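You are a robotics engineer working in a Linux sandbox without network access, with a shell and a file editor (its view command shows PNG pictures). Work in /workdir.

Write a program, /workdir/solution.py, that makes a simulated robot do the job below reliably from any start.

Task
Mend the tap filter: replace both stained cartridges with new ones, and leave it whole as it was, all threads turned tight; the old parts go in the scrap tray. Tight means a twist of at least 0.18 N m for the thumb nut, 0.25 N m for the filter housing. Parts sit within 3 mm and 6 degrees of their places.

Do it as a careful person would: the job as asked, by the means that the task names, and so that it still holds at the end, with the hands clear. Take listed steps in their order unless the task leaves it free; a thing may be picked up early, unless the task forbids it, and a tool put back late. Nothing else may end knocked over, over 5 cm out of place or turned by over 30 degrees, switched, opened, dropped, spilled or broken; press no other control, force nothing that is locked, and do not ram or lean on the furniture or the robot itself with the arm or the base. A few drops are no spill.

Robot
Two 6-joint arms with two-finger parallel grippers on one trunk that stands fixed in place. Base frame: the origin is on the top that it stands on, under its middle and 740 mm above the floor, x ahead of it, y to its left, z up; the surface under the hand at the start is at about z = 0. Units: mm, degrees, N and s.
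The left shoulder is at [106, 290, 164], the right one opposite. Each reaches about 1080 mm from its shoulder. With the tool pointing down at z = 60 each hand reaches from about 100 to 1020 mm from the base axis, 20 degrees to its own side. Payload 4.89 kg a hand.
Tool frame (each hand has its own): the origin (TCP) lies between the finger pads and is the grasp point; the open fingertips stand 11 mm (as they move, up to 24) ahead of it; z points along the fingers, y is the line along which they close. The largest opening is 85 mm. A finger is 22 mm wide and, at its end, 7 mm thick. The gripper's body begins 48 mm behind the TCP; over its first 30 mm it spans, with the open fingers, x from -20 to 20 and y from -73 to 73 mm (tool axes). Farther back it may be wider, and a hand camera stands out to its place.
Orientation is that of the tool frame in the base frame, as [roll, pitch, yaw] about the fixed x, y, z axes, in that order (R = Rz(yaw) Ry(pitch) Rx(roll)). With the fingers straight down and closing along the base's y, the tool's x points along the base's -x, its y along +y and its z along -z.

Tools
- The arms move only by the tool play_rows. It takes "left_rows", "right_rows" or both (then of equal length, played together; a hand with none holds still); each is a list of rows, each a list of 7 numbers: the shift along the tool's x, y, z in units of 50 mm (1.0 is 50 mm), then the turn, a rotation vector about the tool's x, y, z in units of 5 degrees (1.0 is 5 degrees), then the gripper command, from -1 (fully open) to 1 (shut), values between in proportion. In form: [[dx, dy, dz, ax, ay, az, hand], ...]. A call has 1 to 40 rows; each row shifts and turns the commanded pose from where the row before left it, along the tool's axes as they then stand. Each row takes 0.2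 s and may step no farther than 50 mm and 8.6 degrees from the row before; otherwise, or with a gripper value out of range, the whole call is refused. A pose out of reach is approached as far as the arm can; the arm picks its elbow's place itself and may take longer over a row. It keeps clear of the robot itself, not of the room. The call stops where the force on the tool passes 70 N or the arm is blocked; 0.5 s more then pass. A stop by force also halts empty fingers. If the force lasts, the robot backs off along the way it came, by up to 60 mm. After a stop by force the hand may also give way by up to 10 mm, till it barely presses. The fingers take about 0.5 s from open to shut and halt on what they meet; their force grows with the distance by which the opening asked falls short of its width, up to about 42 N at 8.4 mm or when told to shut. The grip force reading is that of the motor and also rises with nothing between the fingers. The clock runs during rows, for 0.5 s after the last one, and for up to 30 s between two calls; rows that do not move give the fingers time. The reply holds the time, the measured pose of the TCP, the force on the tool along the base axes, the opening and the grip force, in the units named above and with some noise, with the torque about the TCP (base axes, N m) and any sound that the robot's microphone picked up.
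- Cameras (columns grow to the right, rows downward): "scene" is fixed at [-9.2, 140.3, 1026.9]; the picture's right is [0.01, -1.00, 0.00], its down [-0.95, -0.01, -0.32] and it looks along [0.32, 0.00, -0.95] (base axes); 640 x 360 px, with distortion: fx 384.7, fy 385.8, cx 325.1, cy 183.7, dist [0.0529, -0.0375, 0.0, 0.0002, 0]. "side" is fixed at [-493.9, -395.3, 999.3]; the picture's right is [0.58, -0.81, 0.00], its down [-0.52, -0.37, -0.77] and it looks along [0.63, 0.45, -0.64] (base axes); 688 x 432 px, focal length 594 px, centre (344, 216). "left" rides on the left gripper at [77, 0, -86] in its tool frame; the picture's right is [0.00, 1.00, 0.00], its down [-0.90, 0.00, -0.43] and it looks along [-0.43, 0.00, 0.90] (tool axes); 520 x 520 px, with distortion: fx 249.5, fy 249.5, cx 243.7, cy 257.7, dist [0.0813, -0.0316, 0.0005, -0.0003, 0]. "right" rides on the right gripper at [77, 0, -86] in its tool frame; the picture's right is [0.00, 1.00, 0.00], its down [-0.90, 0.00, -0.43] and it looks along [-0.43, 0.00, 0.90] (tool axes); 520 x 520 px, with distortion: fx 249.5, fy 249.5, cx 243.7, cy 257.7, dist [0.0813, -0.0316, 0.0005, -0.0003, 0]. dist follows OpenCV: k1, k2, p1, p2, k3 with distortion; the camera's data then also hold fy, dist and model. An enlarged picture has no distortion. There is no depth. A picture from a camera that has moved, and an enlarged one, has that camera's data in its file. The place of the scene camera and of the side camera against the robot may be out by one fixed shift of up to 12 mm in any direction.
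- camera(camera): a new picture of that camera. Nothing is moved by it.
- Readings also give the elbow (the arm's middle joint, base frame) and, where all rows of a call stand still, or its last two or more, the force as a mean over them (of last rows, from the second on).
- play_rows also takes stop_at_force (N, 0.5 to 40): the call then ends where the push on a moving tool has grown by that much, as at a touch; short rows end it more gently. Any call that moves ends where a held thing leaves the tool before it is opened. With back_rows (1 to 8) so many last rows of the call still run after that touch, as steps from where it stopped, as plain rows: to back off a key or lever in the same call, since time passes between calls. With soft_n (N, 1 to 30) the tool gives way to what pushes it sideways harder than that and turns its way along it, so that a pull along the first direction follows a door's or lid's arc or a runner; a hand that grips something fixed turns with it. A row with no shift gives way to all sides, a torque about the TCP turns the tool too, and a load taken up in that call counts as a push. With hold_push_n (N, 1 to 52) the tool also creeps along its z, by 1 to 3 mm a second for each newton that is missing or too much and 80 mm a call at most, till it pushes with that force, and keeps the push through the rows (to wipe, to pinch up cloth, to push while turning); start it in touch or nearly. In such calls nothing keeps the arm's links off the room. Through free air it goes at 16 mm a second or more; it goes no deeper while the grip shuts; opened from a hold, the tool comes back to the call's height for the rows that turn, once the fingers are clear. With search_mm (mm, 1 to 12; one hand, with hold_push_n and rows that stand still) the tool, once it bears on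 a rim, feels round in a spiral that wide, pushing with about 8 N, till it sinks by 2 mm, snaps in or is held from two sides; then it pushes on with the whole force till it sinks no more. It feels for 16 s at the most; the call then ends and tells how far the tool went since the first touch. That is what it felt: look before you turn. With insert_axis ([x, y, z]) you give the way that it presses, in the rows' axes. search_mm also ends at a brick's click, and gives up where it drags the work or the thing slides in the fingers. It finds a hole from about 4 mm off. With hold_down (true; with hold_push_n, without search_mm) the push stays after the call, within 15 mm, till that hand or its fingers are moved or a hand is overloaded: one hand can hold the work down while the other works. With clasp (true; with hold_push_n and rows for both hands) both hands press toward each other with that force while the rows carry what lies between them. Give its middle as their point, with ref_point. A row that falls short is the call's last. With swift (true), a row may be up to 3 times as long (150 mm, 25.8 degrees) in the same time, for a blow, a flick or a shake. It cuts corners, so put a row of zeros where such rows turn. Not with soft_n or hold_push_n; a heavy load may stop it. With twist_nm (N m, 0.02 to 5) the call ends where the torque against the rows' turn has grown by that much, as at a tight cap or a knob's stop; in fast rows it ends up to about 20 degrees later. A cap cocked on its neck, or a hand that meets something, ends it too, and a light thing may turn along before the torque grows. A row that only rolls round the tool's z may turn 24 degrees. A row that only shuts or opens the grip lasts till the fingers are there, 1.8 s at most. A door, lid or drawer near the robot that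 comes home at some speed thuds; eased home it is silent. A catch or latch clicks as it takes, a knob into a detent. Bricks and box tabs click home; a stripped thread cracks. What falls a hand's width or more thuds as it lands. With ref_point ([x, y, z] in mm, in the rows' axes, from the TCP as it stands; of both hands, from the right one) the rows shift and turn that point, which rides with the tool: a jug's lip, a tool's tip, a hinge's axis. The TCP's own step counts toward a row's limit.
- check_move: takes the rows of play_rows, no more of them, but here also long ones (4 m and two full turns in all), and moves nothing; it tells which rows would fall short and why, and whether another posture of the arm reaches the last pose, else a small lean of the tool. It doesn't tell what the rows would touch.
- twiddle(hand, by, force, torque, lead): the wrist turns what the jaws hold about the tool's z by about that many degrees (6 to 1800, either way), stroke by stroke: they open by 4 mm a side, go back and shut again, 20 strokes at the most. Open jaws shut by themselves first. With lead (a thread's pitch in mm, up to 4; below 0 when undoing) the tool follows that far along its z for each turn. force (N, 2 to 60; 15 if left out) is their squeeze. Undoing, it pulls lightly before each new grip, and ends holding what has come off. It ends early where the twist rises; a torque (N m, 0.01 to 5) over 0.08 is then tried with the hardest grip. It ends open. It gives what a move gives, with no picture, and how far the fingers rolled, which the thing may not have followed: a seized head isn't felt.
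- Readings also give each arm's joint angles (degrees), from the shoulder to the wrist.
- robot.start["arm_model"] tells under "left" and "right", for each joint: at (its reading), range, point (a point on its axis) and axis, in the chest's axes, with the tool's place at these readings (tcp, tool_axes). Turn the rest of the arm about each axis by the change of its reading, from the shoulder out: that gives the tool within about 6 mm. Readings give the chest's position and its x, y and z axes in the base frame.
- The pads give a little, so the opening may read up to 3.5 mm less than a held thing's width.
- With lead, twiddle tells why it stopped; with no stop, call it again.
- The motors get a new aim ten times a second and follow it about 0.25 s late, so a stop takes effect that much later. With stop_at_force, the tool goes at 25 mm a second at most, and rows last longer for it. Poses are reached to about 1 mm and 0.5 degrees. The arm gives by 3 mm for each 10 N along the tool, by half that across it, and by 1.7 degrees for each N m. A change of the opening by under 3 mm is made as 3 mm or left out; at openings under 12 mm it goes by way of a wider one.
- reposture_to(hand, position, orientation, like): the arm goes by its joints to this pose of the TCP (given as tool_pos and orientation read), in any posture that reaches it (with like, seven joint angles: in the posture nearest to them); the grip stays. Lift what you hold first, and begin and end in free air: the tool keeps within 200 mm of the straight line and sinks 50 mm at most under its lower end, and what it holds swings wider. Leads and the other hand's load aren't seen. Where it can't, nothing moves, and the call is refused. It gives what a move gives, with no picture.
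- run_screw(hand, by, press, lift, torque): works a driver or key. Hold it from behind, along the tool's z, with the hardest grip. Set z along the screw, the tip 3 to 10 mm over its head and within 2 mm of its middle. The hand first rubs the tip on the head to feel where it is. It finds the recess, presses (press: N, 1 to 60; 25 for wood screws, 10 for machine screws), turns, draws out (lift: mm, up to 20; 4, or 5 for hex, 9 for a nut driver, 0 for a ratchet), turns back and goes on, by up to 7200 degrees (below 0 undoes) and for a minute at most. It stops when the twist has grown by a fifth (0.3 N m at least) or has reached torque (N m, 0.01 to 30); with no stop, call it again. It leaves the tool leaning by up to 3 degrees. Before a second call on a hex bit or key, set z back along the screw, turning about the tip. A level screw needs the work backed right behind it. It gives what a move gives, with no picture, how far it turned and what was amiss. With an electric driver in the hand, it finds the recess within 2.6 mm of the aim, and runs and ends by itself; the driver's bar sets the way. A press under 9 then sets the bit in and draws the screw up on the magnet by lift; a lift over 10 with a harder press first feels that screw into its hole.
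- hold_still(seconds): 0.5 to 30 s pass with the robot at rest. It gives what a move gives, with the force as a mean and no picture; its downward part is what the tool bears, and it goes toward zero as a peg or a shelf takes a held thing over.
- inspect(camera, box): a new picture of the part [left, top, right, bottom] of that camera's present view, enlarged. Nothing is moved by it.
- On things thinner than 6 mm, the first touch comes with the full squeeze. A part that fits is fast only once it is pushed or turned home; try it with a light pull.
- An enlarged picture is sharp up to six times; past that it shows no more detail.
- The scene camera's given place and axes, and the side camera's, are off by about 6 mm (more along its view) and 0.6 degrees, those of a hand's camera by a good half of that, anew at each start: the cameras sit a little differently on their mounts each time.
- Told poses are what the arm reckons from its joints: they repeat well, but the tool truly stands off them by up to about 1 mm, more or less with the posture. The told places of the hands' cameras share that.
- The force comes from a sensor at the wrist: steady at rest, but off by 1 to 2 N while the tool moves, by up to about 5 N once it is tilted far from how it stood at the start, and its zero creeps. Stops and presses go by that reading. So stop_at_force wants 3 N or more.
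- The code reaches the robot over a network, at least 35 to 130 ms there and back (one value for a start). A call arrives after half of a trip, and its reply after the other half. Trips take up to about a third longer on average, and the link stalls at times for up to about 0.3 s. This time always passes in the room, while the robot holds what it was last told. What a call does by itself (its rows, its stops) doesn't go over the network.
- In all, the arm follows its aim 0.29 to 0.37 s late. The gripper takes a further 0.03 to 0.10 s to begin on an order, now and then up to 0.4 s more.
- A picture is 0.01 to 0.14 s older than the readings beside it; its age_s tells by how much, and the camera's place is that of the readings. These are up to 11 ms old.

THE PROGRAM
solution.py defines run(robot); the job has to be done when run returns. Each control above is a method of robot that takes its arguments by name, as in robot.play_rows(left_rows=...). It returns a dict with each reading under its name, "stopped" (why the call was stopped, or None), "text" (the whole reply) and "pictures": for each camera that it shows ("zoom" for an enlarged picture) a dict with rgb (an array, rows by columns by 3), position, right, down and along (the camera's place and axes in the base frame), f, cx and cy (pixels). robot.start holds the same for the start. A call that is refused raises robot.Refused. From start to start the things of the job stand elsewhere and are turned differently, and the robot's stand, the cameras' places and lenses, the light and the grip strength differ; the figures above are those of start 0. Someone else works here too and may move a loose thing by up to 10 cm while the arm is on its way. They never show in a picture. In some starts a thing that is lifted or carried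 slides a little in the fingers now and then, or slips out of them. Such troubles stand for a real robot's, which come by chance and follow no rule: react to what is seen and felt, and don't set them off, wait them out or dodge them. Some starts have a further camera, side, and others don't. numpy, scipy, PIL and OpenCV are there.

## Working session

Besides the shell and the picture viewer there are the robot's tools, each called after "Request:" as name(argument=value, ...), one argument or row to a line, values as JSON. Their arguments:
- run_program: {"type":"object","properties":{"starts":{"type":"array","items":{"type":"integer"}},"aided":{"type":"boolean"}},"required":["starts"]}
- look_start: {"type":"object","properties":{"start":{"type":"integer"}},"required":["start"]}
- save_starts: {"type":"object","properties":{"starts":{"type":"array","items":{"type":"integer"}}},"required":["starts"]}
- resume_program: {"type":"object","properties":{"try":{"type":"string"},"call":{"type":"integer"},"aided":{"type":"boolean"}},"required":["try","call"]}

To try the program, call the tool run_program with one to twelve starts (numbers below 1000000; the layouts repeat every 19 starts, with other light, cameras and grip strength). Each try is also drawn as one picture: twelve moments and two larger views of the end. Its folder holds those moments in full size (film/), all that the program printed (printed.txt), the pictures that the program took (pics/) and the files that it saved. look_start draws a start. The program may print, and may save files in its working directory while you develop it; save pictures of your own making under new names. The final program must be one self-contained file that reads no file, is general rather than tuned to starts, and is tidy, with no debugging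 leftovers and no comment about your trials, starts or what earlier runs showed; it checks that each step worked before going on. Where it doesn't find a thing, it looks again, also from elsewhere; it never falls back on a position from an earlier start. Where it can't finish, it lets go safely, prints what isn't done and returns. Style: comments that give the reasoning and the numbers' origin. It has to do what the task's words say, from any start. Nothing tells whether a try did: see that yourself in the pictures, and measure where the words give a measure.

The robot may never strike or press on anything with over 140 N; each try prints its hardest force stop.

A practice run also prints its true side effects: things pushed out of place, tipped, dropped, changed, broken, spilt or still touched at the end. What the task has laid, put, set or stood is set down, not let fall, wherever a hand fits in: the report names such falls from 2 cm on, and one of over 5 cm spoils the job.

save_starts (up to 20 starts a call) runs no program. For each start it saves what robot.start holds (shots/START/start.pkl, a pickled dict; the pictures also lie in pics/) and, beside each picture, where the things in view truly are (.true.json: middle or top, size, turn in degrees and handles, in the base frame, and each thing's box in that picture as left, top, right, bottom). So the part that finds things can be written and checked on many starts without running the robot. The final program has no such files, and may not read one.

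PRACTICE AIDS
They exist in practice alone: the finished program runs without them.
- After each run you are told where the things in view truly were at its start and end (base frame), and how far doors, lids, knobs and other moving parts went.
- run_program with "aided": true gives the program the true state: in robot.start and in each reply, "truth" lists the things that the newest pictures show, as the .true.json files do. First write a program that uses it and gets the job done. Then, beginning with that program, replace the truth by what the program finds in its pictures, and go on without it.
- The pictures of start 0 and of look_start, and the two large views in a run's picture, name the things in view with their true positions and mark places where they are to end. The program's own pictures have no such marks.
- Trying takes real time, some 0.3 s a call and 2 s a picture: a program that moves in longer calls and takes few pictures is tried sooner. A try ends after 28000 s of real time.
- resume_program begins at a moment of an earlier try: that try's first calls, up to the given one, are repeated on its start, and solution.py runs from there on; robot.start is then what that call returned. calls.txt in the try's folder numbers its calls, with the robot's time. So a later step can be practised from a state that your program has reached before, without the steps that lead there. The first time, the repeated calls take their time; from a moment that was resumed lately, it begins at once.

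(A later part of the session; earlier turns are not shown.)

View /workdir/dev/m1.png

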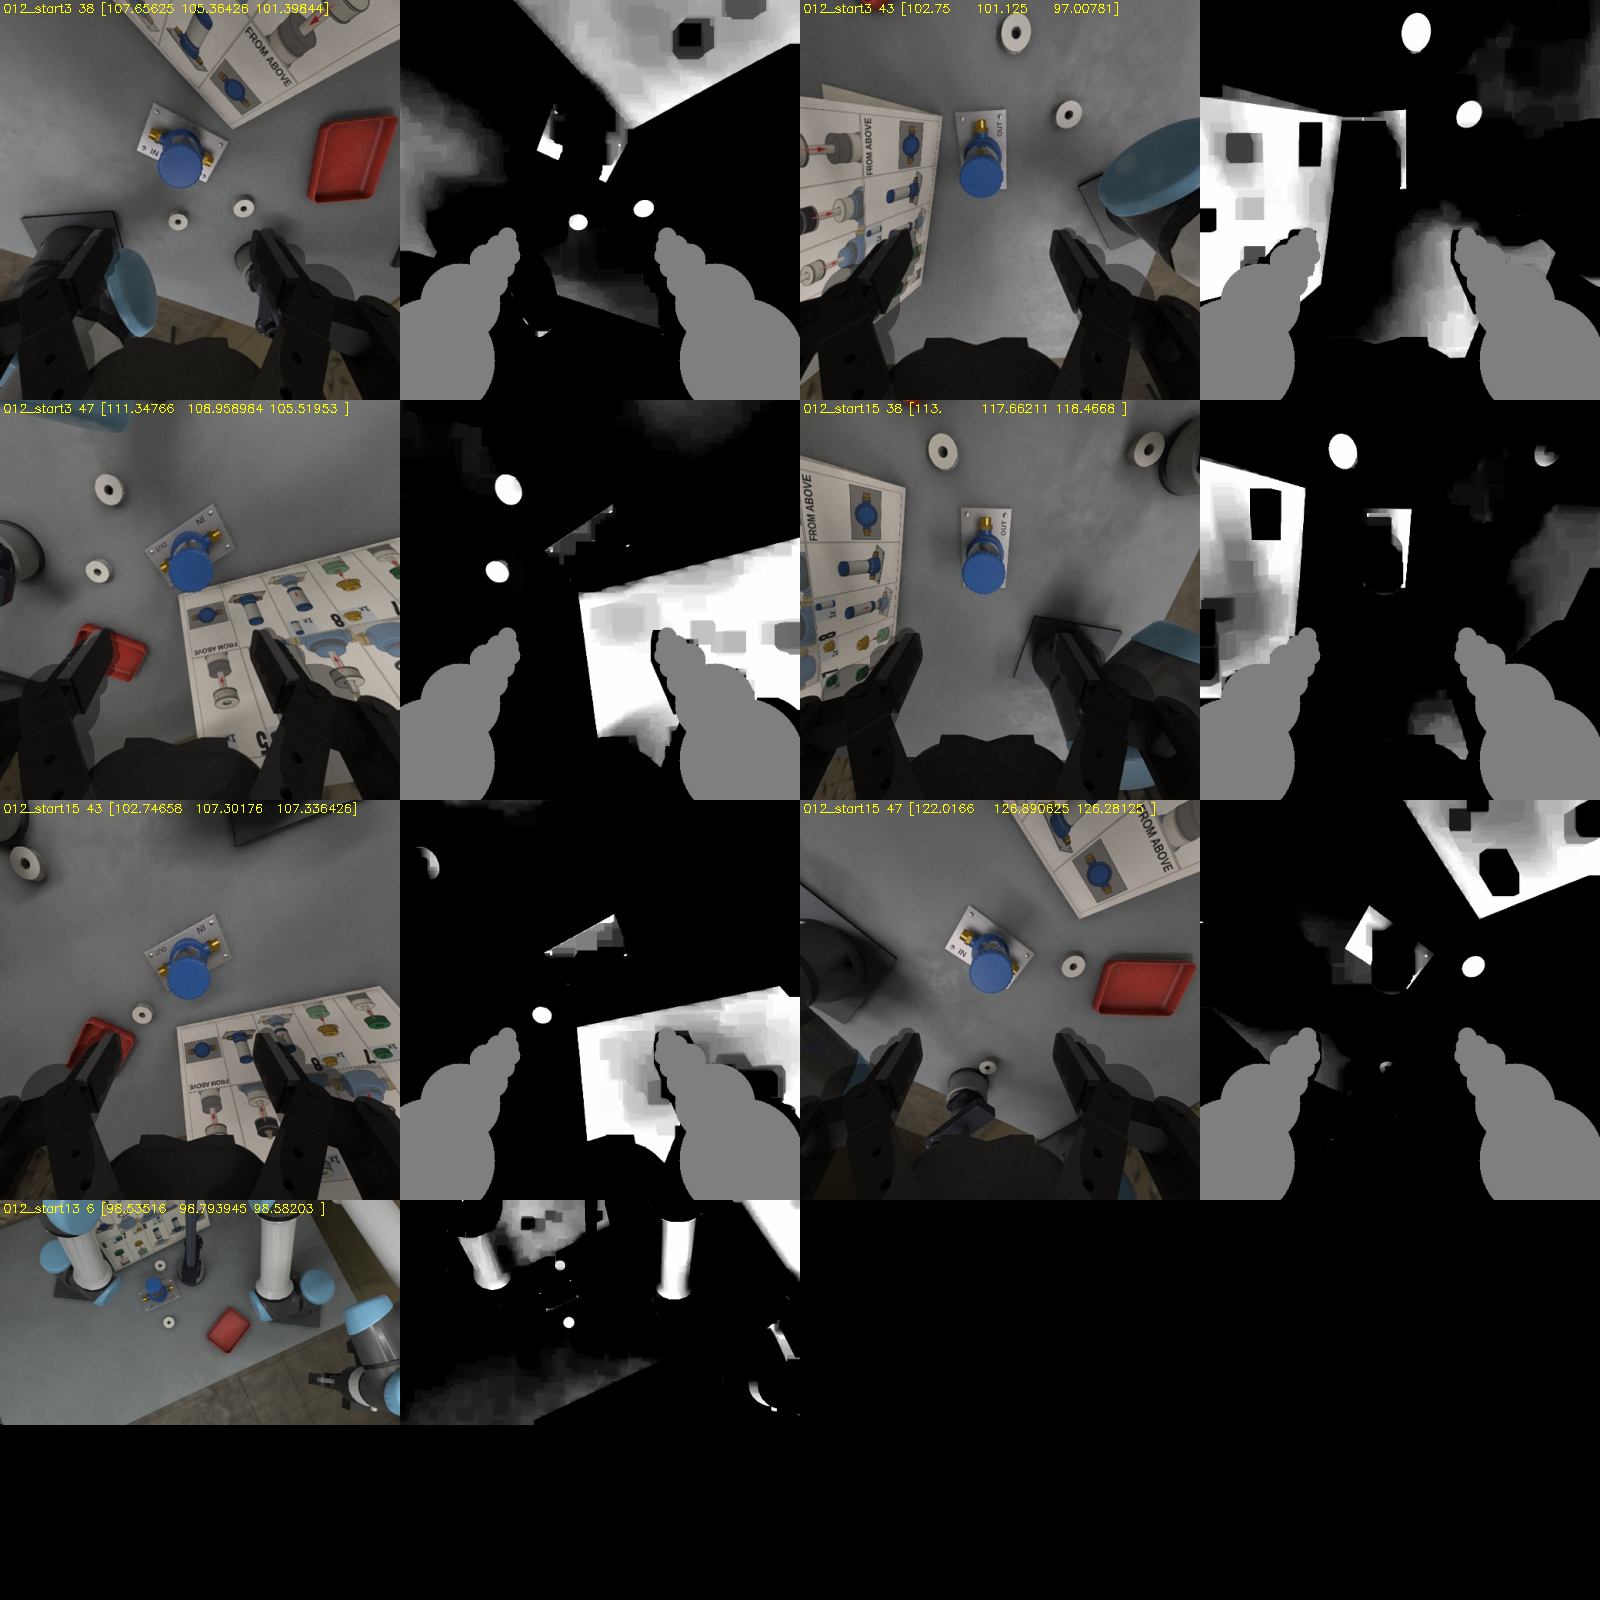

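```bash
cd /workdir && cat build.sh && wc -l src/* && cat src/a_head.py src/b_view.py
```

```text
#!/bin/bash
# usage: build.sh [extra dev files...]
cd /workdir
cat src/a_head.py src/b_view.py src/b2_fit.py src/c_motion.py src/d_bench.py src/e_job.py > dev/sol.py
cat dev/sol.py "$@" > solution.py
python -m py_compile solution.py && wc -l dev/sol.py && awk 'length>100{print FILENAME": "FNR}' src/*.py
  127 src/a_head.py
  153 src/b2_fit.py
  183 src/b_view.py
  256 src/c_motion.py
  280 src/d_bench.py
  447 src/e_job.py
 1446 total
"""Mend the tap filter: open it, swap the two stained cartridges, close it tight.

The filter is a stack on a rod: four cartridges, a thumb nut, and a housing screwed
over them. One hand takes the stack apart, lays the stained cartridges in the tray
and builds it up again in the same order. The other hand keeps out of the way and
only passes on what the first cannot reach.

Lengths are in mm, angles in degrees, forces in N and twists in N m, all in the
robot's base frame unless a comment says otherwise.
"""
from collections import namedtuple
from itertools import chain

import cv2
import numpy as np
from scipy.optimize import least_squares, minimize
from scipy.spatial import Delaunay, cKDTree
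from scipy.spatial.distance import cdist
from scipy.spatial.transform import Rotation

# ---------------------------------------------------------------------------
# The filter and the things around it. Sizes are measured on the parts, by camera
# and by touch; heights count from the table top. A part's "foot" is the middle of
# its underside.
# ---------------------------------------------------------------------------

# radius, height: of the whole part. width: where the fingers hold it.
# tips: height of the fingertips over the part's foot in that hold.
Shape = namedtuple("Shape", "radius height width tips")
CARTRIDGE = Shape(21.0, 17.0, 42.0, 3.5)        # tips stay off the cartridge below
CARTRIDGES = ("new", "stained", "carbon", "resin")
SHAPES = {
    **{kind: CARTRIDGE for kind in CARTRIDGES},
    "nut": Shape(20.0, 15.0, 30.0, 4.8),        # by the knob, just over the flange
    "housing": Shape(30.0, 104.5, 57.0, 80.0),  # the fluted cap at mid pad
}

SEAT_Z = 50.0       # the lowest cartridge rests here
STUD_TOP_Z = 130.0  # end of the threaded stud on the rod
CLEAR_Z = 153.0     # a foot at this height passes over the stud and the nut
LEVELS = 4          # cartridges on the rod

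# The filter's base stands on a plate, with a pipe fitting toward either end.
PLATE_HALF, PLATE_TOP = np.array([75.0, 45.0]), 3.0
BASE_RADIUS, FITTING_REACH, FITTING_TOP = 35.0, 62.0, 32.0

# foot: height of the part's foot when tight. turns: from first bite to tight.
# twist: the task's 0.18 and 0.25, plus 0.12 for the scatter of the wrist's reading.
Thread = namedtuple("Thread", "foot pitch turns twist")
THREADS = {"nut": Thread(118.0, 1.25, 6.0, 0.30), "housing": Thread(40.0, 2.0, 3.0, 0.37)}

TRAY_HALF = np.array([75.0, 55.0])
TRAY_HEIGHT, TRAY_FLOOR = 28.0, 4.0
TRAY_CORNERS = np.array([(x * (TRAY_HALF[0] - inset), y * (TRAY_HALF[1] - inset), z)
                         for z, inset in ((TRAY_HEIGHT, 0.0), (0.0, 4.0))
                         for x, y in ((1, 1), (1, -1), (-1, -1), (-1, 1))])

# The leaflet is an A3 card propped up like a tent, 30 degrees off upright. These
# are the ends of its front edge, its ridge and its back edge; x points backward.
LEAFLET_CORNERS = np.array([(x, y, z) for x, z in ((0.0, 0.0), (148.0, 263.0), (193.0, 0.0))
                            for y in (-210.0, 210.0)])

UP = np.array([0.0, 0.0, 1.0])
LEVEL = np.eye(3)[:2]


class Trouble(Exception):
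    """A step did not work; it may be tried again after a new look."""


def heading(angle):
    """Level unit vector at this angle from the base's x."""
    return np.array([np.cos(np.radians(angle)), np.sin(np.radians(angle)), 0.0])


def bearing(v):
    return float(np.degrees(np.arctan2(v[1], v[0])))


def wrap(angle):
    return (angle + 180.0) % 360.0 - 180.0


def at(xy, z):
    return np.array([xy[0], xy[1], z], float)


def apart(a, b):
    """Distance as seen from above."""
    return float(np.hypot(a[0] - b[0], a[1] - b[1]))


def turned(vector):
    """Rotation matrix of a rotation vector in degrees."""
    return Rotation.from_rotvec(vector, degrees=True).as_matrix()


def placed(points, place, z):
    """A thing's own points, for the thing at place = (x, y, yaw) on a top at z."""
    x, y, yaw = place
    return np.asarray(points) @ [heading(yaw), heading(yaw + 90.0), UP] + [x, y, z]


def inside(point, place, half):
    """Whether point lies over the rectangle of these half sides at place."""
    offset = at(point, 0) - at(place, 0)
    return bool(np.all(np.abs([offset @ heading(place[2] + a) for a in (0, 90)]) < half))


def circle(centre, radius, count=24):
    angle = np.linspace(0, 2 * np.pi, count, endpoint=False)
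    return centre + radius * np.column_stack([np.cos(angle), np.sin(angle), 0 * angle])


def drum(foot, radius, height):
    """Points about 6 mm apart on the wall and top of an upright cylinder."""
    rings = [(radius, z) for z in np.arange(0.0, height, 6.0)]
    rings += [(r, height) for r in np.arange(radius, 0.0, -6.0)]
    return np.vstack([circle(foot + UP * z, r, int(r) + 3) for r, z in rings])


def beads(a, b, radius):
    """Overlapping balls (x, y, z, radius) that stand for a rod from a to b."""
    count = int(np.linalg.norm(np.subtract(b, a)) / (0.7 * radius)) + 2
    return np.column_stack([np.linspace(a, b, count), np.full(count, radius)])


# ---------------------------------------------------------------------------
# Seeing
# ---------------------------------------------------------------------------

class View:
    """A picture and its camera.

    mount corrects the camera's told place and axes. The colours are divided by grey,
    the table's colour in this camera, which takes out its cast and brightness.
    """

    def __init__(self, picture, mount, grey=1.0):
        self.picture = picture
        self.rgb = (picture["rgb"] / grey).astype(np.float32)
        self.shown = np.ones(self.rgb.shape[:2], np.float32)
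        self.remount(mount)

    def remount(self, mount):
        told = np.column_stack([self.picture[k] for k in ("right", "down", "along")])
        self.position = self.picture["position"] + told @ mount[:3]
        self.axes = told @ turned(mount[3:])

    def pixels(self, points):
        lens = self.picture
        q = (np.asarray(points) - self.position) @ self.axes
        depth = np.maximum(q[..., 2], 1.0)
        x, y = q[..., 0] / depth, q[..., 1] / depth
        k1, k2, p1, p2, k3 = lens.get("dist", np.zeros(5))
        r2 = np.minimum(x * x + y * y, 2.5)  # past the corners the polynomial folds back
        gain = 1 + r2 * (k1 + r2 * (k2 + r2 * k3))
        u = (x * gain + 2 * p1 * x * y + p2 * (r2 + 2 * x * x)) * lens["f"]
        v = (y * gain + 2 * p2 * x * y + p1 * (r2 + 2 * y * y)) * lens.get("fy", lens["f"])
        return np.clip(np.stack([u + lens["cx"], v + lens["cy"]], -1), -9000, 9000)

    def scale(self, points):
        """Pixels to the mm at these points."""
        return self.picture["f"] / np.maximum((points - self.position) @ self.axes[:, 2], 1.0)

    def sight_axes(self, point):
        """Steps of 1 mm across the line of sight to point, and of 3 mm along it."""
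        sight = point - self.position
        return [self.axes[:, 0], self.axes[:, 1], 3.0 * sight / np.linalg.norm(sight)]

    def sample(self, points, image=None):
        """The picture (or a map of its size) at a 2-D array of points; 0 outside it."""
        return cv2.remap(self.rgb if image is None else image,
                         self.pixels(points).astype(np.float32), None, cv2.INTER_LINEAR)

    def hide(self, balls):
        """Strike what these balls cover from shown."""
        balls = balls[(balls[:, :3] - self.position) @ self.axes[:, 2] > 2 * balls[:, 3]]
        radii = balls[:, 3] * self.scale(balls[:, :3])
        for (u, v), radius in zip(self.pixels(balls[:, :3]), radii):
            cv2.circle(self.shown, (int(u), int(v)), int(radius) + 2, 0.0, -1)


# Hue range and least saturation of the coloured things, with room for sheen and shade.
COLOURS = {"tray": (-20, 13, 0.35), "stained": (15, 42, 0.28), "nut": (34, 62, 0.5),
           "resin": (110, 180, 0.25), "housing": (206, 250, 0.27)}


def coloured(kind, rgb, table=1.0):
    """Which pixels have this kind's colour. White and black count against table."""
    hue, saturation, value = cv2.split(cv2.cvtColor(rgb, cv2.COLOR_RGB2HSV))
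    if kind == "new":
        return (saturation < 0.25) & (value > 1.25 * table)
    if kind == "carbon":
        return (saturation < 0.3) & (value < 0.78 * table) & (value > 0.05)
    if kind == "table":
        return (saturation < 0.2) & (value > 0.45)
    low, high, least = COLOURS[kind]
    return ((hue - low) % 360 < high - low) & (saturation > least) & (value > 0.25)


def face_share(view, kind, foot):
    """The share of an upright part's top face that has the colour of its kind."""
    shape = SHAPES[kind]
    face = [circle(foot + UP * shape.height, share * shape.width) for share in (0.27, 0.38)]
    return float(coloured(kind, view.sample(np.array(face))).mean())


CELL = 2.5  # of a plan: about one pixel of the scene camera


def plan_grid(z):
    """The points of a plan, at height z, of all that the arms reach."""
    x, y = np.meshgrid(np.arange(-300, 800, CELL), np.arange(-700, 700, CELL))
    return np.dstack([x, y, np.full(x.shape, z)])


def blobs(view, kind, z, radius):
    """Round patches of a kind's colour at height z, the best first.

    A patch scores the share of its disc that is coloured, less that of a ring
    around it.
    """
    grid = plan_grid(z)
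    plan = view.sample(grid)
    table = cv2.medianBlur(np.uint8(np.clip(100 * plan.max(-1), 40, 255)), 35) / 100.0
    mask = coloured(kind, plan, table) * view.sample(grid, view.shown)
    half = int((radius + 14.0) / CELL)
    out = CELL * np.hypot(*np.mgrid[-half:half + 1, -half:half + 1])
    disc, ring = out <= radius, (out > radius + 4.0) & (out <= radius + 14.0)
    score = cv2.filter2D(mask, -1, disc / disc.sum() - ring / ring.sum())
    found = []
    while score.max() > 0.22 and len(found) < 6:
        row, column = np.unravel_index(score.argmax(), score.shape)
        found.append(grid[row, column])
        cv2.circle(score, (int(column), int(row)), half, 0.0, -1)
    return found


class Evidence:
    """A view in which a pixel counts +1 if it looks like a thing, -1 if it does not."""

    def __init__(self, view, votes):
        self.view = view
        self.sums = np.cumsum(votes * view.shown, axis=1, dtype=np.float32)
        self.sums[[0, -1]] = 0.0

    def within(self, corners):
        """The sum of the votes within a convex thing's outline, and its area.

        By Green's theorem that is the integral of the row sums round the outline.
        """
        hull = cv2.convexHull(self.view.pixels(corners).astype(np.float32))
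        edges = np.roll(hull, -1, 0) - hull
        shares = np.linspace(0.01, 0.99, 50, dtype=np.float32)[:, None]
        sums = cv2.remap(self.sums, hull + edges * shares, None, cv2.INTER_LINEAR,
                         borderMode=cv2.BORDER_REPLICATE)
        in_pixels = np.array([sums.mean(1) @ edges[:, 0, 1], cv2.contourArea(hull) + 1.0])
        return in_pixels * (self.view.position[2] / self.view.picture["f"]) ** 2


def fit_outline(evidence, corners, z, guesses):
    """The place (x, y, yaw) at which a convex thing covers the most votes, and their mean."""

    def tally(place):
        return sum(votes.within(placed(corners, place, z)) for votes in evidence)

    def loss(place):
        return -tally(place)[0]

    simplex = np.vstack([np.zeros(3), 10.0 * np.eye(3)])
    fits = [minimize(loss, guess, method="Nelder-Mead",
                     options={"initial_simplex": guess + simplex, "xatol": 0.2, "fatol": 1.0}).x
            for guess in sorted(guesses, key=loss)[:4]]
    place = min(fits, key=loss)
    return place, float(np.divide(*tally(place)))


def see_tray(view, z):
    """The tray's place, or None."""
    guesses = [(x, y, yaw) for x, y, _ in blobs(view, "tray", z + TRAY_HEIGHT / 2, 72.0)[:2]
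               for yaw in range(0, 180, 20)]
    if not guesses:
        return None
    votes = coloured("tray", view.rgb) - 1.0 * coloured("table", view.rgb)
    place, share = fit_outline([Evidence(view, votes)], TRAY_CORNERS, z, guesses)
    return place if share > 0.55 else None


def see_leaflet(views, facing):
    """The place of the leaflet, whose print faces that point on the table, or None."""
    evidence = []
    for view in views:
        # Paper is 1.7 to 2.2 times as bright as the table; closing fills in its drawings,
        # which are 40 mm wide. Sheen on the table can be as bright, but has no ink nearby.
        _, saturation, value = cv2.split(cv2.cvtColor(view.rgb, cv2.COLOR_RGB2HSV))
        drawing = np.ones((2 * int(20.0 * min(view.scale(facing), 1.0)) + 1,) * 2, np.uint8)
        filled = cv2.morphologyEx(value * (saturation < 0.25) * view.shown,
                                  cv2.MORPH_CLOSE, drawing)
        ink = (filled > 1.5) & (value < 0.6 * filled) & (view.shown > 0)
        near_ink = cv2.dilate(np.uint8(ink), drawing, iterations=2)
        paper = np.clip((filled - 1.4) / 0.25, -1.0, 1.0)
        evidence.append(Evidence(view, np.where(near_ink, paper, -1.0)))
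    guesses = [(*(facing + out * heading(yaw) + aside * heading(yaw + 90))[:2], yaw)
               for yaw in range(0, 360, 12) for out in range(60, 500, 40)
               for aside in range(-360, 361, 60)]
    place, share = fit_outline(evidence, LEAFLET_CORNERS[:4], facing[2], guesses)
    return place if share > 0.03 else None
```

```bash
cd /workdir && cat src/b2_fit.py src/c_motion.py
```

```text
# The circular edges by which an upright part is measured: radius, height over its
# foot, number of flutes, and the side of it, seen from the camera, that shows well.
Rim = namedtuple("Rim", "radius z flutes side")
CARTRIDGE_RIMS = [Rim(21.0, 16.2, 0, "all"), Rim(6.7, 16.2, 0, "all"), Rim(21.0, 0.8, 0, "near")]
RIMS = {
    "nut": [Rim(14.4, 14.4, 12, "all"), Rim(4.3, 15.0, 0, "all"), Rim(20.0, 0.5, 0, "near")],
    "housing": [Rim(28.0, 102.2, 24, "far")],
}


def rim_points(view, kind, foot, held):
    """Points on a part's visible rims: outward direction, radius, height, flutes."""
    angles, rims = [], []
    toward = np.radians(bearing(view.position - foot))
    for rim in RIMS.get(kind, CARTRIDGE_RIMS):
        angle = np.linspace(0, 2 * np.pi, int(24 + 4 * rim.radius), endpoint=False)
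        beyond = np.cos(angle - toward) * apart(view.position, foot) - rim.radius
        keep = {"near": beyond > 18.0, "far": beyond < 0.0, "all": angle >= 0}[rim.side]
        if held:  # the fingers hide what is next to them
            sideways = np.cos(angle - np.radians(bearing(view.axes[:, 0]))) * rim.radius
            keep &= np.abs(sideways) < SHAPES[kind].width / 2 - 2.5
        angles += list(angle[keep])
        rims += [rim[:3]] * int(keep.sum())
    angles = np.array(angles)
    return (np.column_stack([np.cos(angles), np.sin(angles), 0 * angles]), *np.array(rims).T)


def fit_rims(view, kind, foot, ways, reach, held=False):
    """Shift an upright part until its rims lie on the picture's edges.

    It may move by up to reach from foot along each of the directions in ways.
    Gives its foot and the share of its rims that lies on an edge.
    """
    ways = np.array(ways, float)
    out, radius, z, flutes = rim_points(view, kind, foot, held)
    model = out * radius[:, None] + UP * z[:, None]
    per_mm = float(view.scale(foot + UP * SHAPES[kind].height))
    tone = np.log(view.rgb + 0.2)  # so that edges on the black cartridge count too

    # Coarsely: the shift, in steps of 1 mm, with most contrast across the rims.
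    soft = cv2.GaussianBlur(tone, (0, 0), max(0.8, 0.35 * per_mm))
    ticks = np.arange(-reach, reach + 0.5)
    shifts = np.stack(np.meshgrid(*[ticks] * len(ways)), -1).reshape(-1, len(ways))
    points = foot + (shifts @ ways)[:, None] + model
    step = view.sample(points + out, soft) - view.sample(points - out, soft)
    shift = shifts[np.tanh(np.linalg.norm(step, axis=-1) / 0.3).mean(1).argmax()]

    # Finely: the sharpest edge next to each rim point, then least squares. Flutes
    # are a ripple on the radius, whose two phases are fitted along.
    sharp = cv2.GaussianBlur(tone, (0, 0), max(0.8, 0.2 * per_mm))
    guess = np.r_[shift, 0.0, 0.0]
    for span in (2.2, 1.5):
        offsets = np.arange(-span, span + 0.01, 0.1)
        centre = foot + guess[:-2] @ ways
        lines = (centre + model)[:, None] + out[:, None] * offsets[:, None]
        nudge = 0.25 * out[:, None]
        slope = np.linalg.norm(
            view.sample(lines + nudge, sharp) - view.sample(lines - nudge, sharp), axis=-1)
        best = slope.argmax(1)
        weight = np.tanh(slope.max(1) / 0.08) * (best > 0) * (best < len(offsets) - 1)
        rays = lines[np.arange(len(best)), best] - view.position

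        def misfit(g):
            middle = foot + g[:-2] @ ways
            length = (middle[2] + z - view.position[2]) / rays[:, 2]
            dx, dy, _ = (view.position + rays * length[:, None] - middle).T
            phase = flutes * np.arctan2(dy, dx)
            ripple = (flutes > 0) * (g[-2] * np.cos(phase) + g[-1] * np.sin(phase))
            return np.hypot(dx, dy) - radius - ripple

        guess = least_squares(lambda g: weight * misfit(g), guess,
                              loss="soft_l1", f_scale=0.25).x
    return foot + guess[:-2] @ ways, float(np.mean(weight * (np.abs(misfit(guess)) < 0.6)))


class Camera:
    """One camera, with what has been learnt of its mount and its colours."""

    def __init__(self, robot, name, hand=None):
        self.robot, self.name, self.hand = robot, name, hand
        self.mount = np.zeros(6)  # shift and turn from the told place, in its own axes
        self.first = View(robot.start["pictures"][name], self.mount)
        self.first_pose = (hand.position, hand.axes) if hand else None
        self.grey, self.grey_samples = np.median(self.first.rgb, (0, 1)), 50

    def wide(self, table, balls):
        """A whole picture, with the balls hidden. table holds points of the table top;
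        the picture that has shown most of them sets the camera's grey."""
        picture = self.robot.camera(camera=self.name)["pictures"][self.name]
        view = View(picture, self.mount)
        view.hide(balls)
        samples = view.sample(table)[view.sample(table, view.shown) > 0.99]
        if len(samples) > self.grey_samples:
            self.grey, self.grey_samples = np.median(samples, 0), len(samples)
        view.rgb /= self.grey
        return view

    def zoom(self, kind, foot, margin):
        """An enlarged picture of a part at foot; None if that is out of view."""
        shape = SHAPES[kind]
        points = np.vstack([circle(foot + UP * rim.z, shape.radius + margin)
                            for rim in RIMS.get(kind, CARTRIDGE_RIMS)])
        if self.hand:  # carry the points along to where the hand took the first picture
            position, axes = self.first_pose
            points = (points - self.hand.position) @ self.hand.axes @ axes.T + position
        self.first.remount(self.mount)
        pixels = self.first.pixels(points)
        inside = np.clip(pixels, 0, self.first.rgb.shape[1::-1])
        if np.mean(inside == pixels) < 0.9:
            return None
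        box = [int(edge) for edge in (*inside.min(0), *inside.max(0))]
        picture = self.robot.inspect(camera=self.name, box=box)["pictures"]["zoom"]
        return View(picture, self.mount, self.grey)

    def measure(self, kind, foot, ways=LEVEL, reach=12, held=False):
        """The foot of an upright part of this kind near foot, or None."""
        view = self.zoom(kind, foot, reach + 6.0)
        if view is None:
            return None
        foot, quality = fit_rims(view, kind, foot, ways, reach, held)
        return foot if quality > 0.42 and face_share(view, kind, foot) > 0.5 else None

    def calibrate(self, views, foot):
        """Learn the mount from views of the housing's cap; gives the housing's foot.

        The height of foot is known by touch. A view gives the cap's direction to
        about 0.15 mm and, by its size, its distance to about 1 mm. The mount is held
        near its told place by the stated scatter of 3.5 mm and 0.35 degrees.
        """
        rise = UP * RIMS["housing"][0].z
        sightings = []
        for view in views:
            found, _ = fit_rims(view, "housing", foot, LEVEL, 16)
            found, quality = fit_rims(view, "housing", found, view.sight_axes(found + rise), 4)
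            if quality > 0.5:
                sightings.append((view, (found + rise - view.position) @ view.axes))

        def misfit(g):
            errors = [g[:3] / 3.5, g[3:6] / 0.35]
            for view, seen in sightings:
                view.remount(g[:6])
                miss = (at(g[6:], foot[2]) + rise - view.position) @ view.axes - seen
                along = seen * (miss @ seen) / (seen @ seen)
                errors.append((miss - along) / 0.15 + along / 1.0)
            return np.concatenate(errors)

        fit = least_squares(misfit, np.r_[self.mount, foot[:2]], loss="soft_l1", f_scale=2.0)
        if len(sightings) < len(views) - 1 or np.sqrt(np.mean(fit.fun ** 2)) > 3.0:
            raise Trouble("the views of the housing's cap do not agree")
        self.mount = fit.x[:6]
        return at(fit.x[6:], foot[2])


# ---------------------------------------------------------------------------
# Moving
# ---------------------------------------------------------------------------

ROLL_LIMIT = 165.0  # the last joint ends at 175
PALM = 48.0         # the gripper's body begins this far behind the TCP

# The robot's camera mast, between the arms: its foot, its bracket and its pole.
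MAST = np.vstack([beads((0, 0, 10), (0, 0, 55), 47.0), beads((-110, 14, 92), (52, 14, 92), 20.0),
                  beads((-110, -14, 92), (52, -14, 92), 20.0),
                  beads((-10, 0, 100), (-160, 0, 780), 24.0)])


def tip_reach(opening):
    """How far the fingertips stand ahead of the TCP: they swing on 57 mm links,
    from 11 mm when open to 24 mm when nearly shut."""
    return np.sqrt(57.15 ** 2 - (opening / 2 - 6.5) ** 2) - 33.1


class Pose(namedtuple("Pose", "p yaw tilt")):
    """A tool pose whose fingers close along a level line.

    yaw is the bearing of the camera's side of the hand; it is not wrapped, so it
    also tells which way round the wrist gets there. tilt leans the hand from
    upright so that the camera rises.
    """

    @property
    def axes(self):
        h, t = heading(self.yaw), np.radians(self.tilt)
        x, z = np.cos(t) * h + np.sin(t) * UP, np.sin(t) * h - np.cos(t) * UP
        return np.column_stack([x, [h[1], -h[0], 0.0], z])

    def at_height(self, z):
        return self._replace(p=at(self.p, z))

    def raised(self, dz):
        return self.at_height(self.p[2] + dz)

    def toward(self, other, share):
        return Pose(*(a + (b - a) * share for a, b in zip(self, other)))


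def steps(start, end, mm, degrees, eased=False):
    """Poses from start (left out) to end, no farther apart than mm and degrees."""
    turn = np.hypot(end.yaw - start.yaw, end.tilt - start.tilt)
    count = max(1, int(np.ceil(max(np.linalg.norm(end.p - start.p) / mm, turn / degrees))))
    speeds = [0.25, 0.6] + [1.0] * (count - 1) + [0.6, 0.25] if eased else [1.0] * count
    return [start.toward(end, share) for share in np.cumsum(speeds) / np.sum(speeds)]


def gripper_balls(opening):
    """Balls, in tool axes, that cover the fingers, the knuckles and the camera."""
    half, tip = opening / 2, tip_reach(opening)
    finger = [(x, half + r - 1, tip - back, r)
              for x in (-7, 0, 7) for back, r in ((4, 5), (13, 6), (23, 8))]
    finger += [(0, half + 11, tip - 40, 17), (0, 0.6 * half + 25, tip - 60, 21),
               (0, 51, -66, 24), (0, 20, -72, 27)]
    finger = np.array(finger, float)
    camera = [(84, 0, -100, 30), (55, 0, -115, 22), (-38, 0, -108, 30)]
    return np.vstack([finger, finger * [1, -1, 1, 1], camera])


class Hold(namedtuple("Hold", "tilt offset")):
    """How an upright part sits in a hand: the hand's tilt, and its foot in tool axes."""

    @classmethod
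    def on(cls, shape, tilt, tips):
        """The hold with the lowest corner of the fingers, which are 22 mm wide, tips
        over the part's foot. The part's axis crosses them 10 mm before their end."""
        sin, cos = np.sin(np.radians(tilt)), np.cos(np.radians(tilt))
        drop = tips + 10.0 * cos + 11.0 * abs(sin)
        return cls(tilt, np.array([-drop * sin, 0.0, tip_reach(shape.width) - 10.0 + drop * cos]))

    def pose(self, foot, yaw):
        return Pose(foot - Pose(foot, yaw, self.tilt).axes @ self.offset, yaw, self.tilt)

    def foot(self, pose):
        return pose.p + pose.axes @ self.offset


class Hand:
    """One arm: its commanded pose, its latest readings and its shape."""

    def __init__(self, robot, name):
        self.robot, self.name, self.reply = robot, name, robot.start
        self.side = 1.0 if name == "left" else -1.0
        self.base = (np.array(robot.start["arm_model"][name]["point"][0])
                     + robot.start["chest position"])
        self.opening = 85.0           # as commanded
        self.load = self.hold = None  # the part that it carries, and how
        self.camera = Camera(robot, name, self)
        self.resync()
        self.home = self.aim

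    def read(self, what):
        return np.array(self.reply[f"{self.name}_{what}"], float)

    @property
    def position(self):
        return self.read("tool_pos")

    @property
    def axes(self):
        return Rotation.from_euler("xyz", self.read("orientation"), degrees=True).as_matrix()

    @property
    def width(self):
        return float(self.read("grip_width"))

    def resync(self):
        """Take the measured pose for the commanded one, as the robot does at a stop."""
        self.sent = self.position, self.axes
        yaw = bearing(self.axes[:, 1]) + 90.0
        tilt = np.degrees(np.arctan2(self.axes[2, 0], -self.axes[2, 2]))
        self.aim = self.pose(self.position, yaw, tilt if abs(tilt) > 4.0 else 0.0)

    # The arm's shape. Link lengths are those of robot.start["arm_model"].

    def joints(self, pose):
        """Elbow, the three wrist joints and the direction of the shoulder's
        offset; None where the arm cannot take the pose."""
        z = pose.axes[:, 2]
        wrist3 = pose.p - 242.0 * z
        out = apart(wrist3, self.base)
        if out < 150.0:
            return None
        swing = bearing(wrist3 - self.base) + self.side * np.degrees(np.arcsin(134.0 / out))
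        inward = heading(swing - 90.0 * self.side)
        link = self.side * np.cross(inward, z)
        wrist2 = wrist3 - 100.0 * link / np.linalg.norm(link)
        wrist1 = wrist2 - 127.0 * inward
        chord = wrist1 - 7.0 * inward - self.base
        length = np.linalg.norm(chord)
        if not 100.0 < length < 805.0:
            return None
        along = (425.0 ** 2 - 392.0 ** 2 + length ** 2) / (2 * length)
        across = self.side * np.cross(inward, chord) * np.sqrt(425.0 ** 2 - along ** 2)
        elbow = self.base + 7.0 * inward + (chord * along + across) / length
        return elbow, wrist1, wrist2, wrist3, inward

    def neutral_yaw(self, xy):
        """The yaw of an upright hand at xy with its last joint at mid range."""
        out = max(apart(xy, self.base), 150.0)
        swing = wrap(bearing(at(xy, 0) - self.base) + 60.0 * self.side) - 60.0 * self.side
        return swing + self.side * np.degrees(np.arcsin(134.0 / out)) + 180.0

    def pose(self, p, yaw, tilt=0.0):
        """That pose, with its yaw unwrapped into the last joint's range."""
        neutral = self.neutral_yaw(p - 242.0 * Pose(p, yaw, tilt).axes[:, 2])
        return Pose(np.array(p, float), neutral + wrap(yaw - neutral), tilt)

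    def roll(self, pose):
        return pose.yaw - self.neutral_yaw(pose.p - 242.0 * pose.axes[:, 2])

    def balls(self, pose):
        """Balls that cover the hand and arm in that pose; None if out of reach."""
        joints = self.joints(pose)
        if joints is None:
            return None
        elbow, wrist1, wrist2, wrist3, inward = joints
        axes = pose.axes
        hand = gripper_balls(self.load.shape.width if self.load else self.opening)
        hand[:, :3] = pose.p + hand[:, :3] @ axes.T
        return np.vstack([
            hand,
            beads(pose.p - 115.0 * axes[:, 2], wrist3, 46.0),
            beads(wrist3, wrist2, 62.0), beads(wrist2, wrist1, 62.0),
            beads(wrist1, elbow, 55.0),
            beads(elbow + 131.0 * inward, self.base + 138.0 * inward, 70.0)])

    def body(self):
        """Balls that cover the whole arm as it stands, with its base."""
        return np.vstack([self.balls(self.aim), beads(at(self.base, 0), self.base, 76.0)])

    # Rows.

    def rows(self, poses):
        p, axes = self.sent
        command = float(np.clip(1.0 - self.opening / 42.5, -1.0, 1.0))
        rows = []
        for pose in poses:
            shift = axes.T @ (pose.p - p) / 50.0
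            turn = Rotation.from_matrix(axes.T @ pose.axes).as_rotvec(degrees=True) / 5.0
            rows.append([*np.round(shift, 6).tolist(), *np.round(turn, 6).tolist(), command])
            p, axes = pose.p, pose.axes
        return rows

    def can_follow(self, corners):
        """Whether the robot reckons that the arm gets along this way."""
        poses = [pose for a, b in zip([self.aim] + corners, corners)
                 for pose in steps(a, b, 300.0, 60.0)]
        try:
            reply = self.robot.check_move(**{f"{self.name}_rows": self.rows(poses)})
        except self.robot.Refused:
            return False
        return "every row is in reach" in reply["text"]

    def play(self, poses, **guard):
        """Play one row a pose. True if the guard (a touch or a twist) ended it."""
        for first in range(0, len(poses), 40):
            part, start = poses[first:first + 40], self.aim
            self.reply = self.robot.play_rows(**{f"{self.name}_rows": self.rows(part)}, **guard)
            stopped = self.reply["stopped"]
            if stopped:
                self.resync()
                way = part[-1].p - start.p
                if "row's line" in stopped and start[1:] == part[-1][1:] and way.any():
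                    self.aim = start.toward(part[-1], (self.position - start.p) @ way / (way @ way))
                    self.sent = self.aim.p, self.aim.axes
                if guard and "as was asked" in stopped:
                    return True
                raise Trouble(stopped)
            self.aim = part[-1]
            self.sent = self.aim.p, self.aim.axes
            if self.load and not self.holds(self.load):
                raise Trouble("it has slipped from the fingers")
        return False

    def move(self, *corners):
        """Go through free air and come to rest; slow ends keep the corners sharp."""
        poses = [self.aim]
        for corner in corners:
            if np.linalg.norm(corner.p - poses[-1].p) > 0.05 or corner[1:] != poses[-1][1:]:
                poses += steps(poses[-1], corner, 36.0 if self.load else 48.0, 8.3, eased=True)
        self.play(poses + [corners[-1]])
        if np.linalg.norm(self.position - self.aim.p) > 6.0:
            self.resync()
            raise Trouble(f"the {self.name} hand fell short of its aim")

    def feel(self, pose, force, speed=25.0):
        """Go straight to pose at speed (mm/s). True if it met that force on the way."""
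        return self.play(steps(self.aim, pose, 0.2 * speed, 2.0), stop_at_force=force)

    def spin(self, yaw, rise=0.0, speed=115.0, **guard):
        """Roll the upright hand to yaw at speed (degrees/s), rising as it goes."""
        end = self.aim.raised(rise)._replace(yaw=yaw)
        return self.play([self.aim] + steps(self.aim, end, 1.0, 0.2 * speed), **guard)

    def grip(self, opening):
        self.opening = opening
        self.play([self.aim] * 2)

    def holds(self, part):
        """Whether the opening is the part's width, less up to 3.5 mm that the pads give."""
        return -3.5 < self.width - part.shape.width < 2.0

    def twist(self):
        """The twist about the upright against tightening: the mean of three readings."""
        readings = []
        for _ in range(3):
            self.reply = self.robot.hold_still(seconds=0.5)
            readings.append(self.read("wrist_torque")[2])
        return float(np.mean(readings))
```

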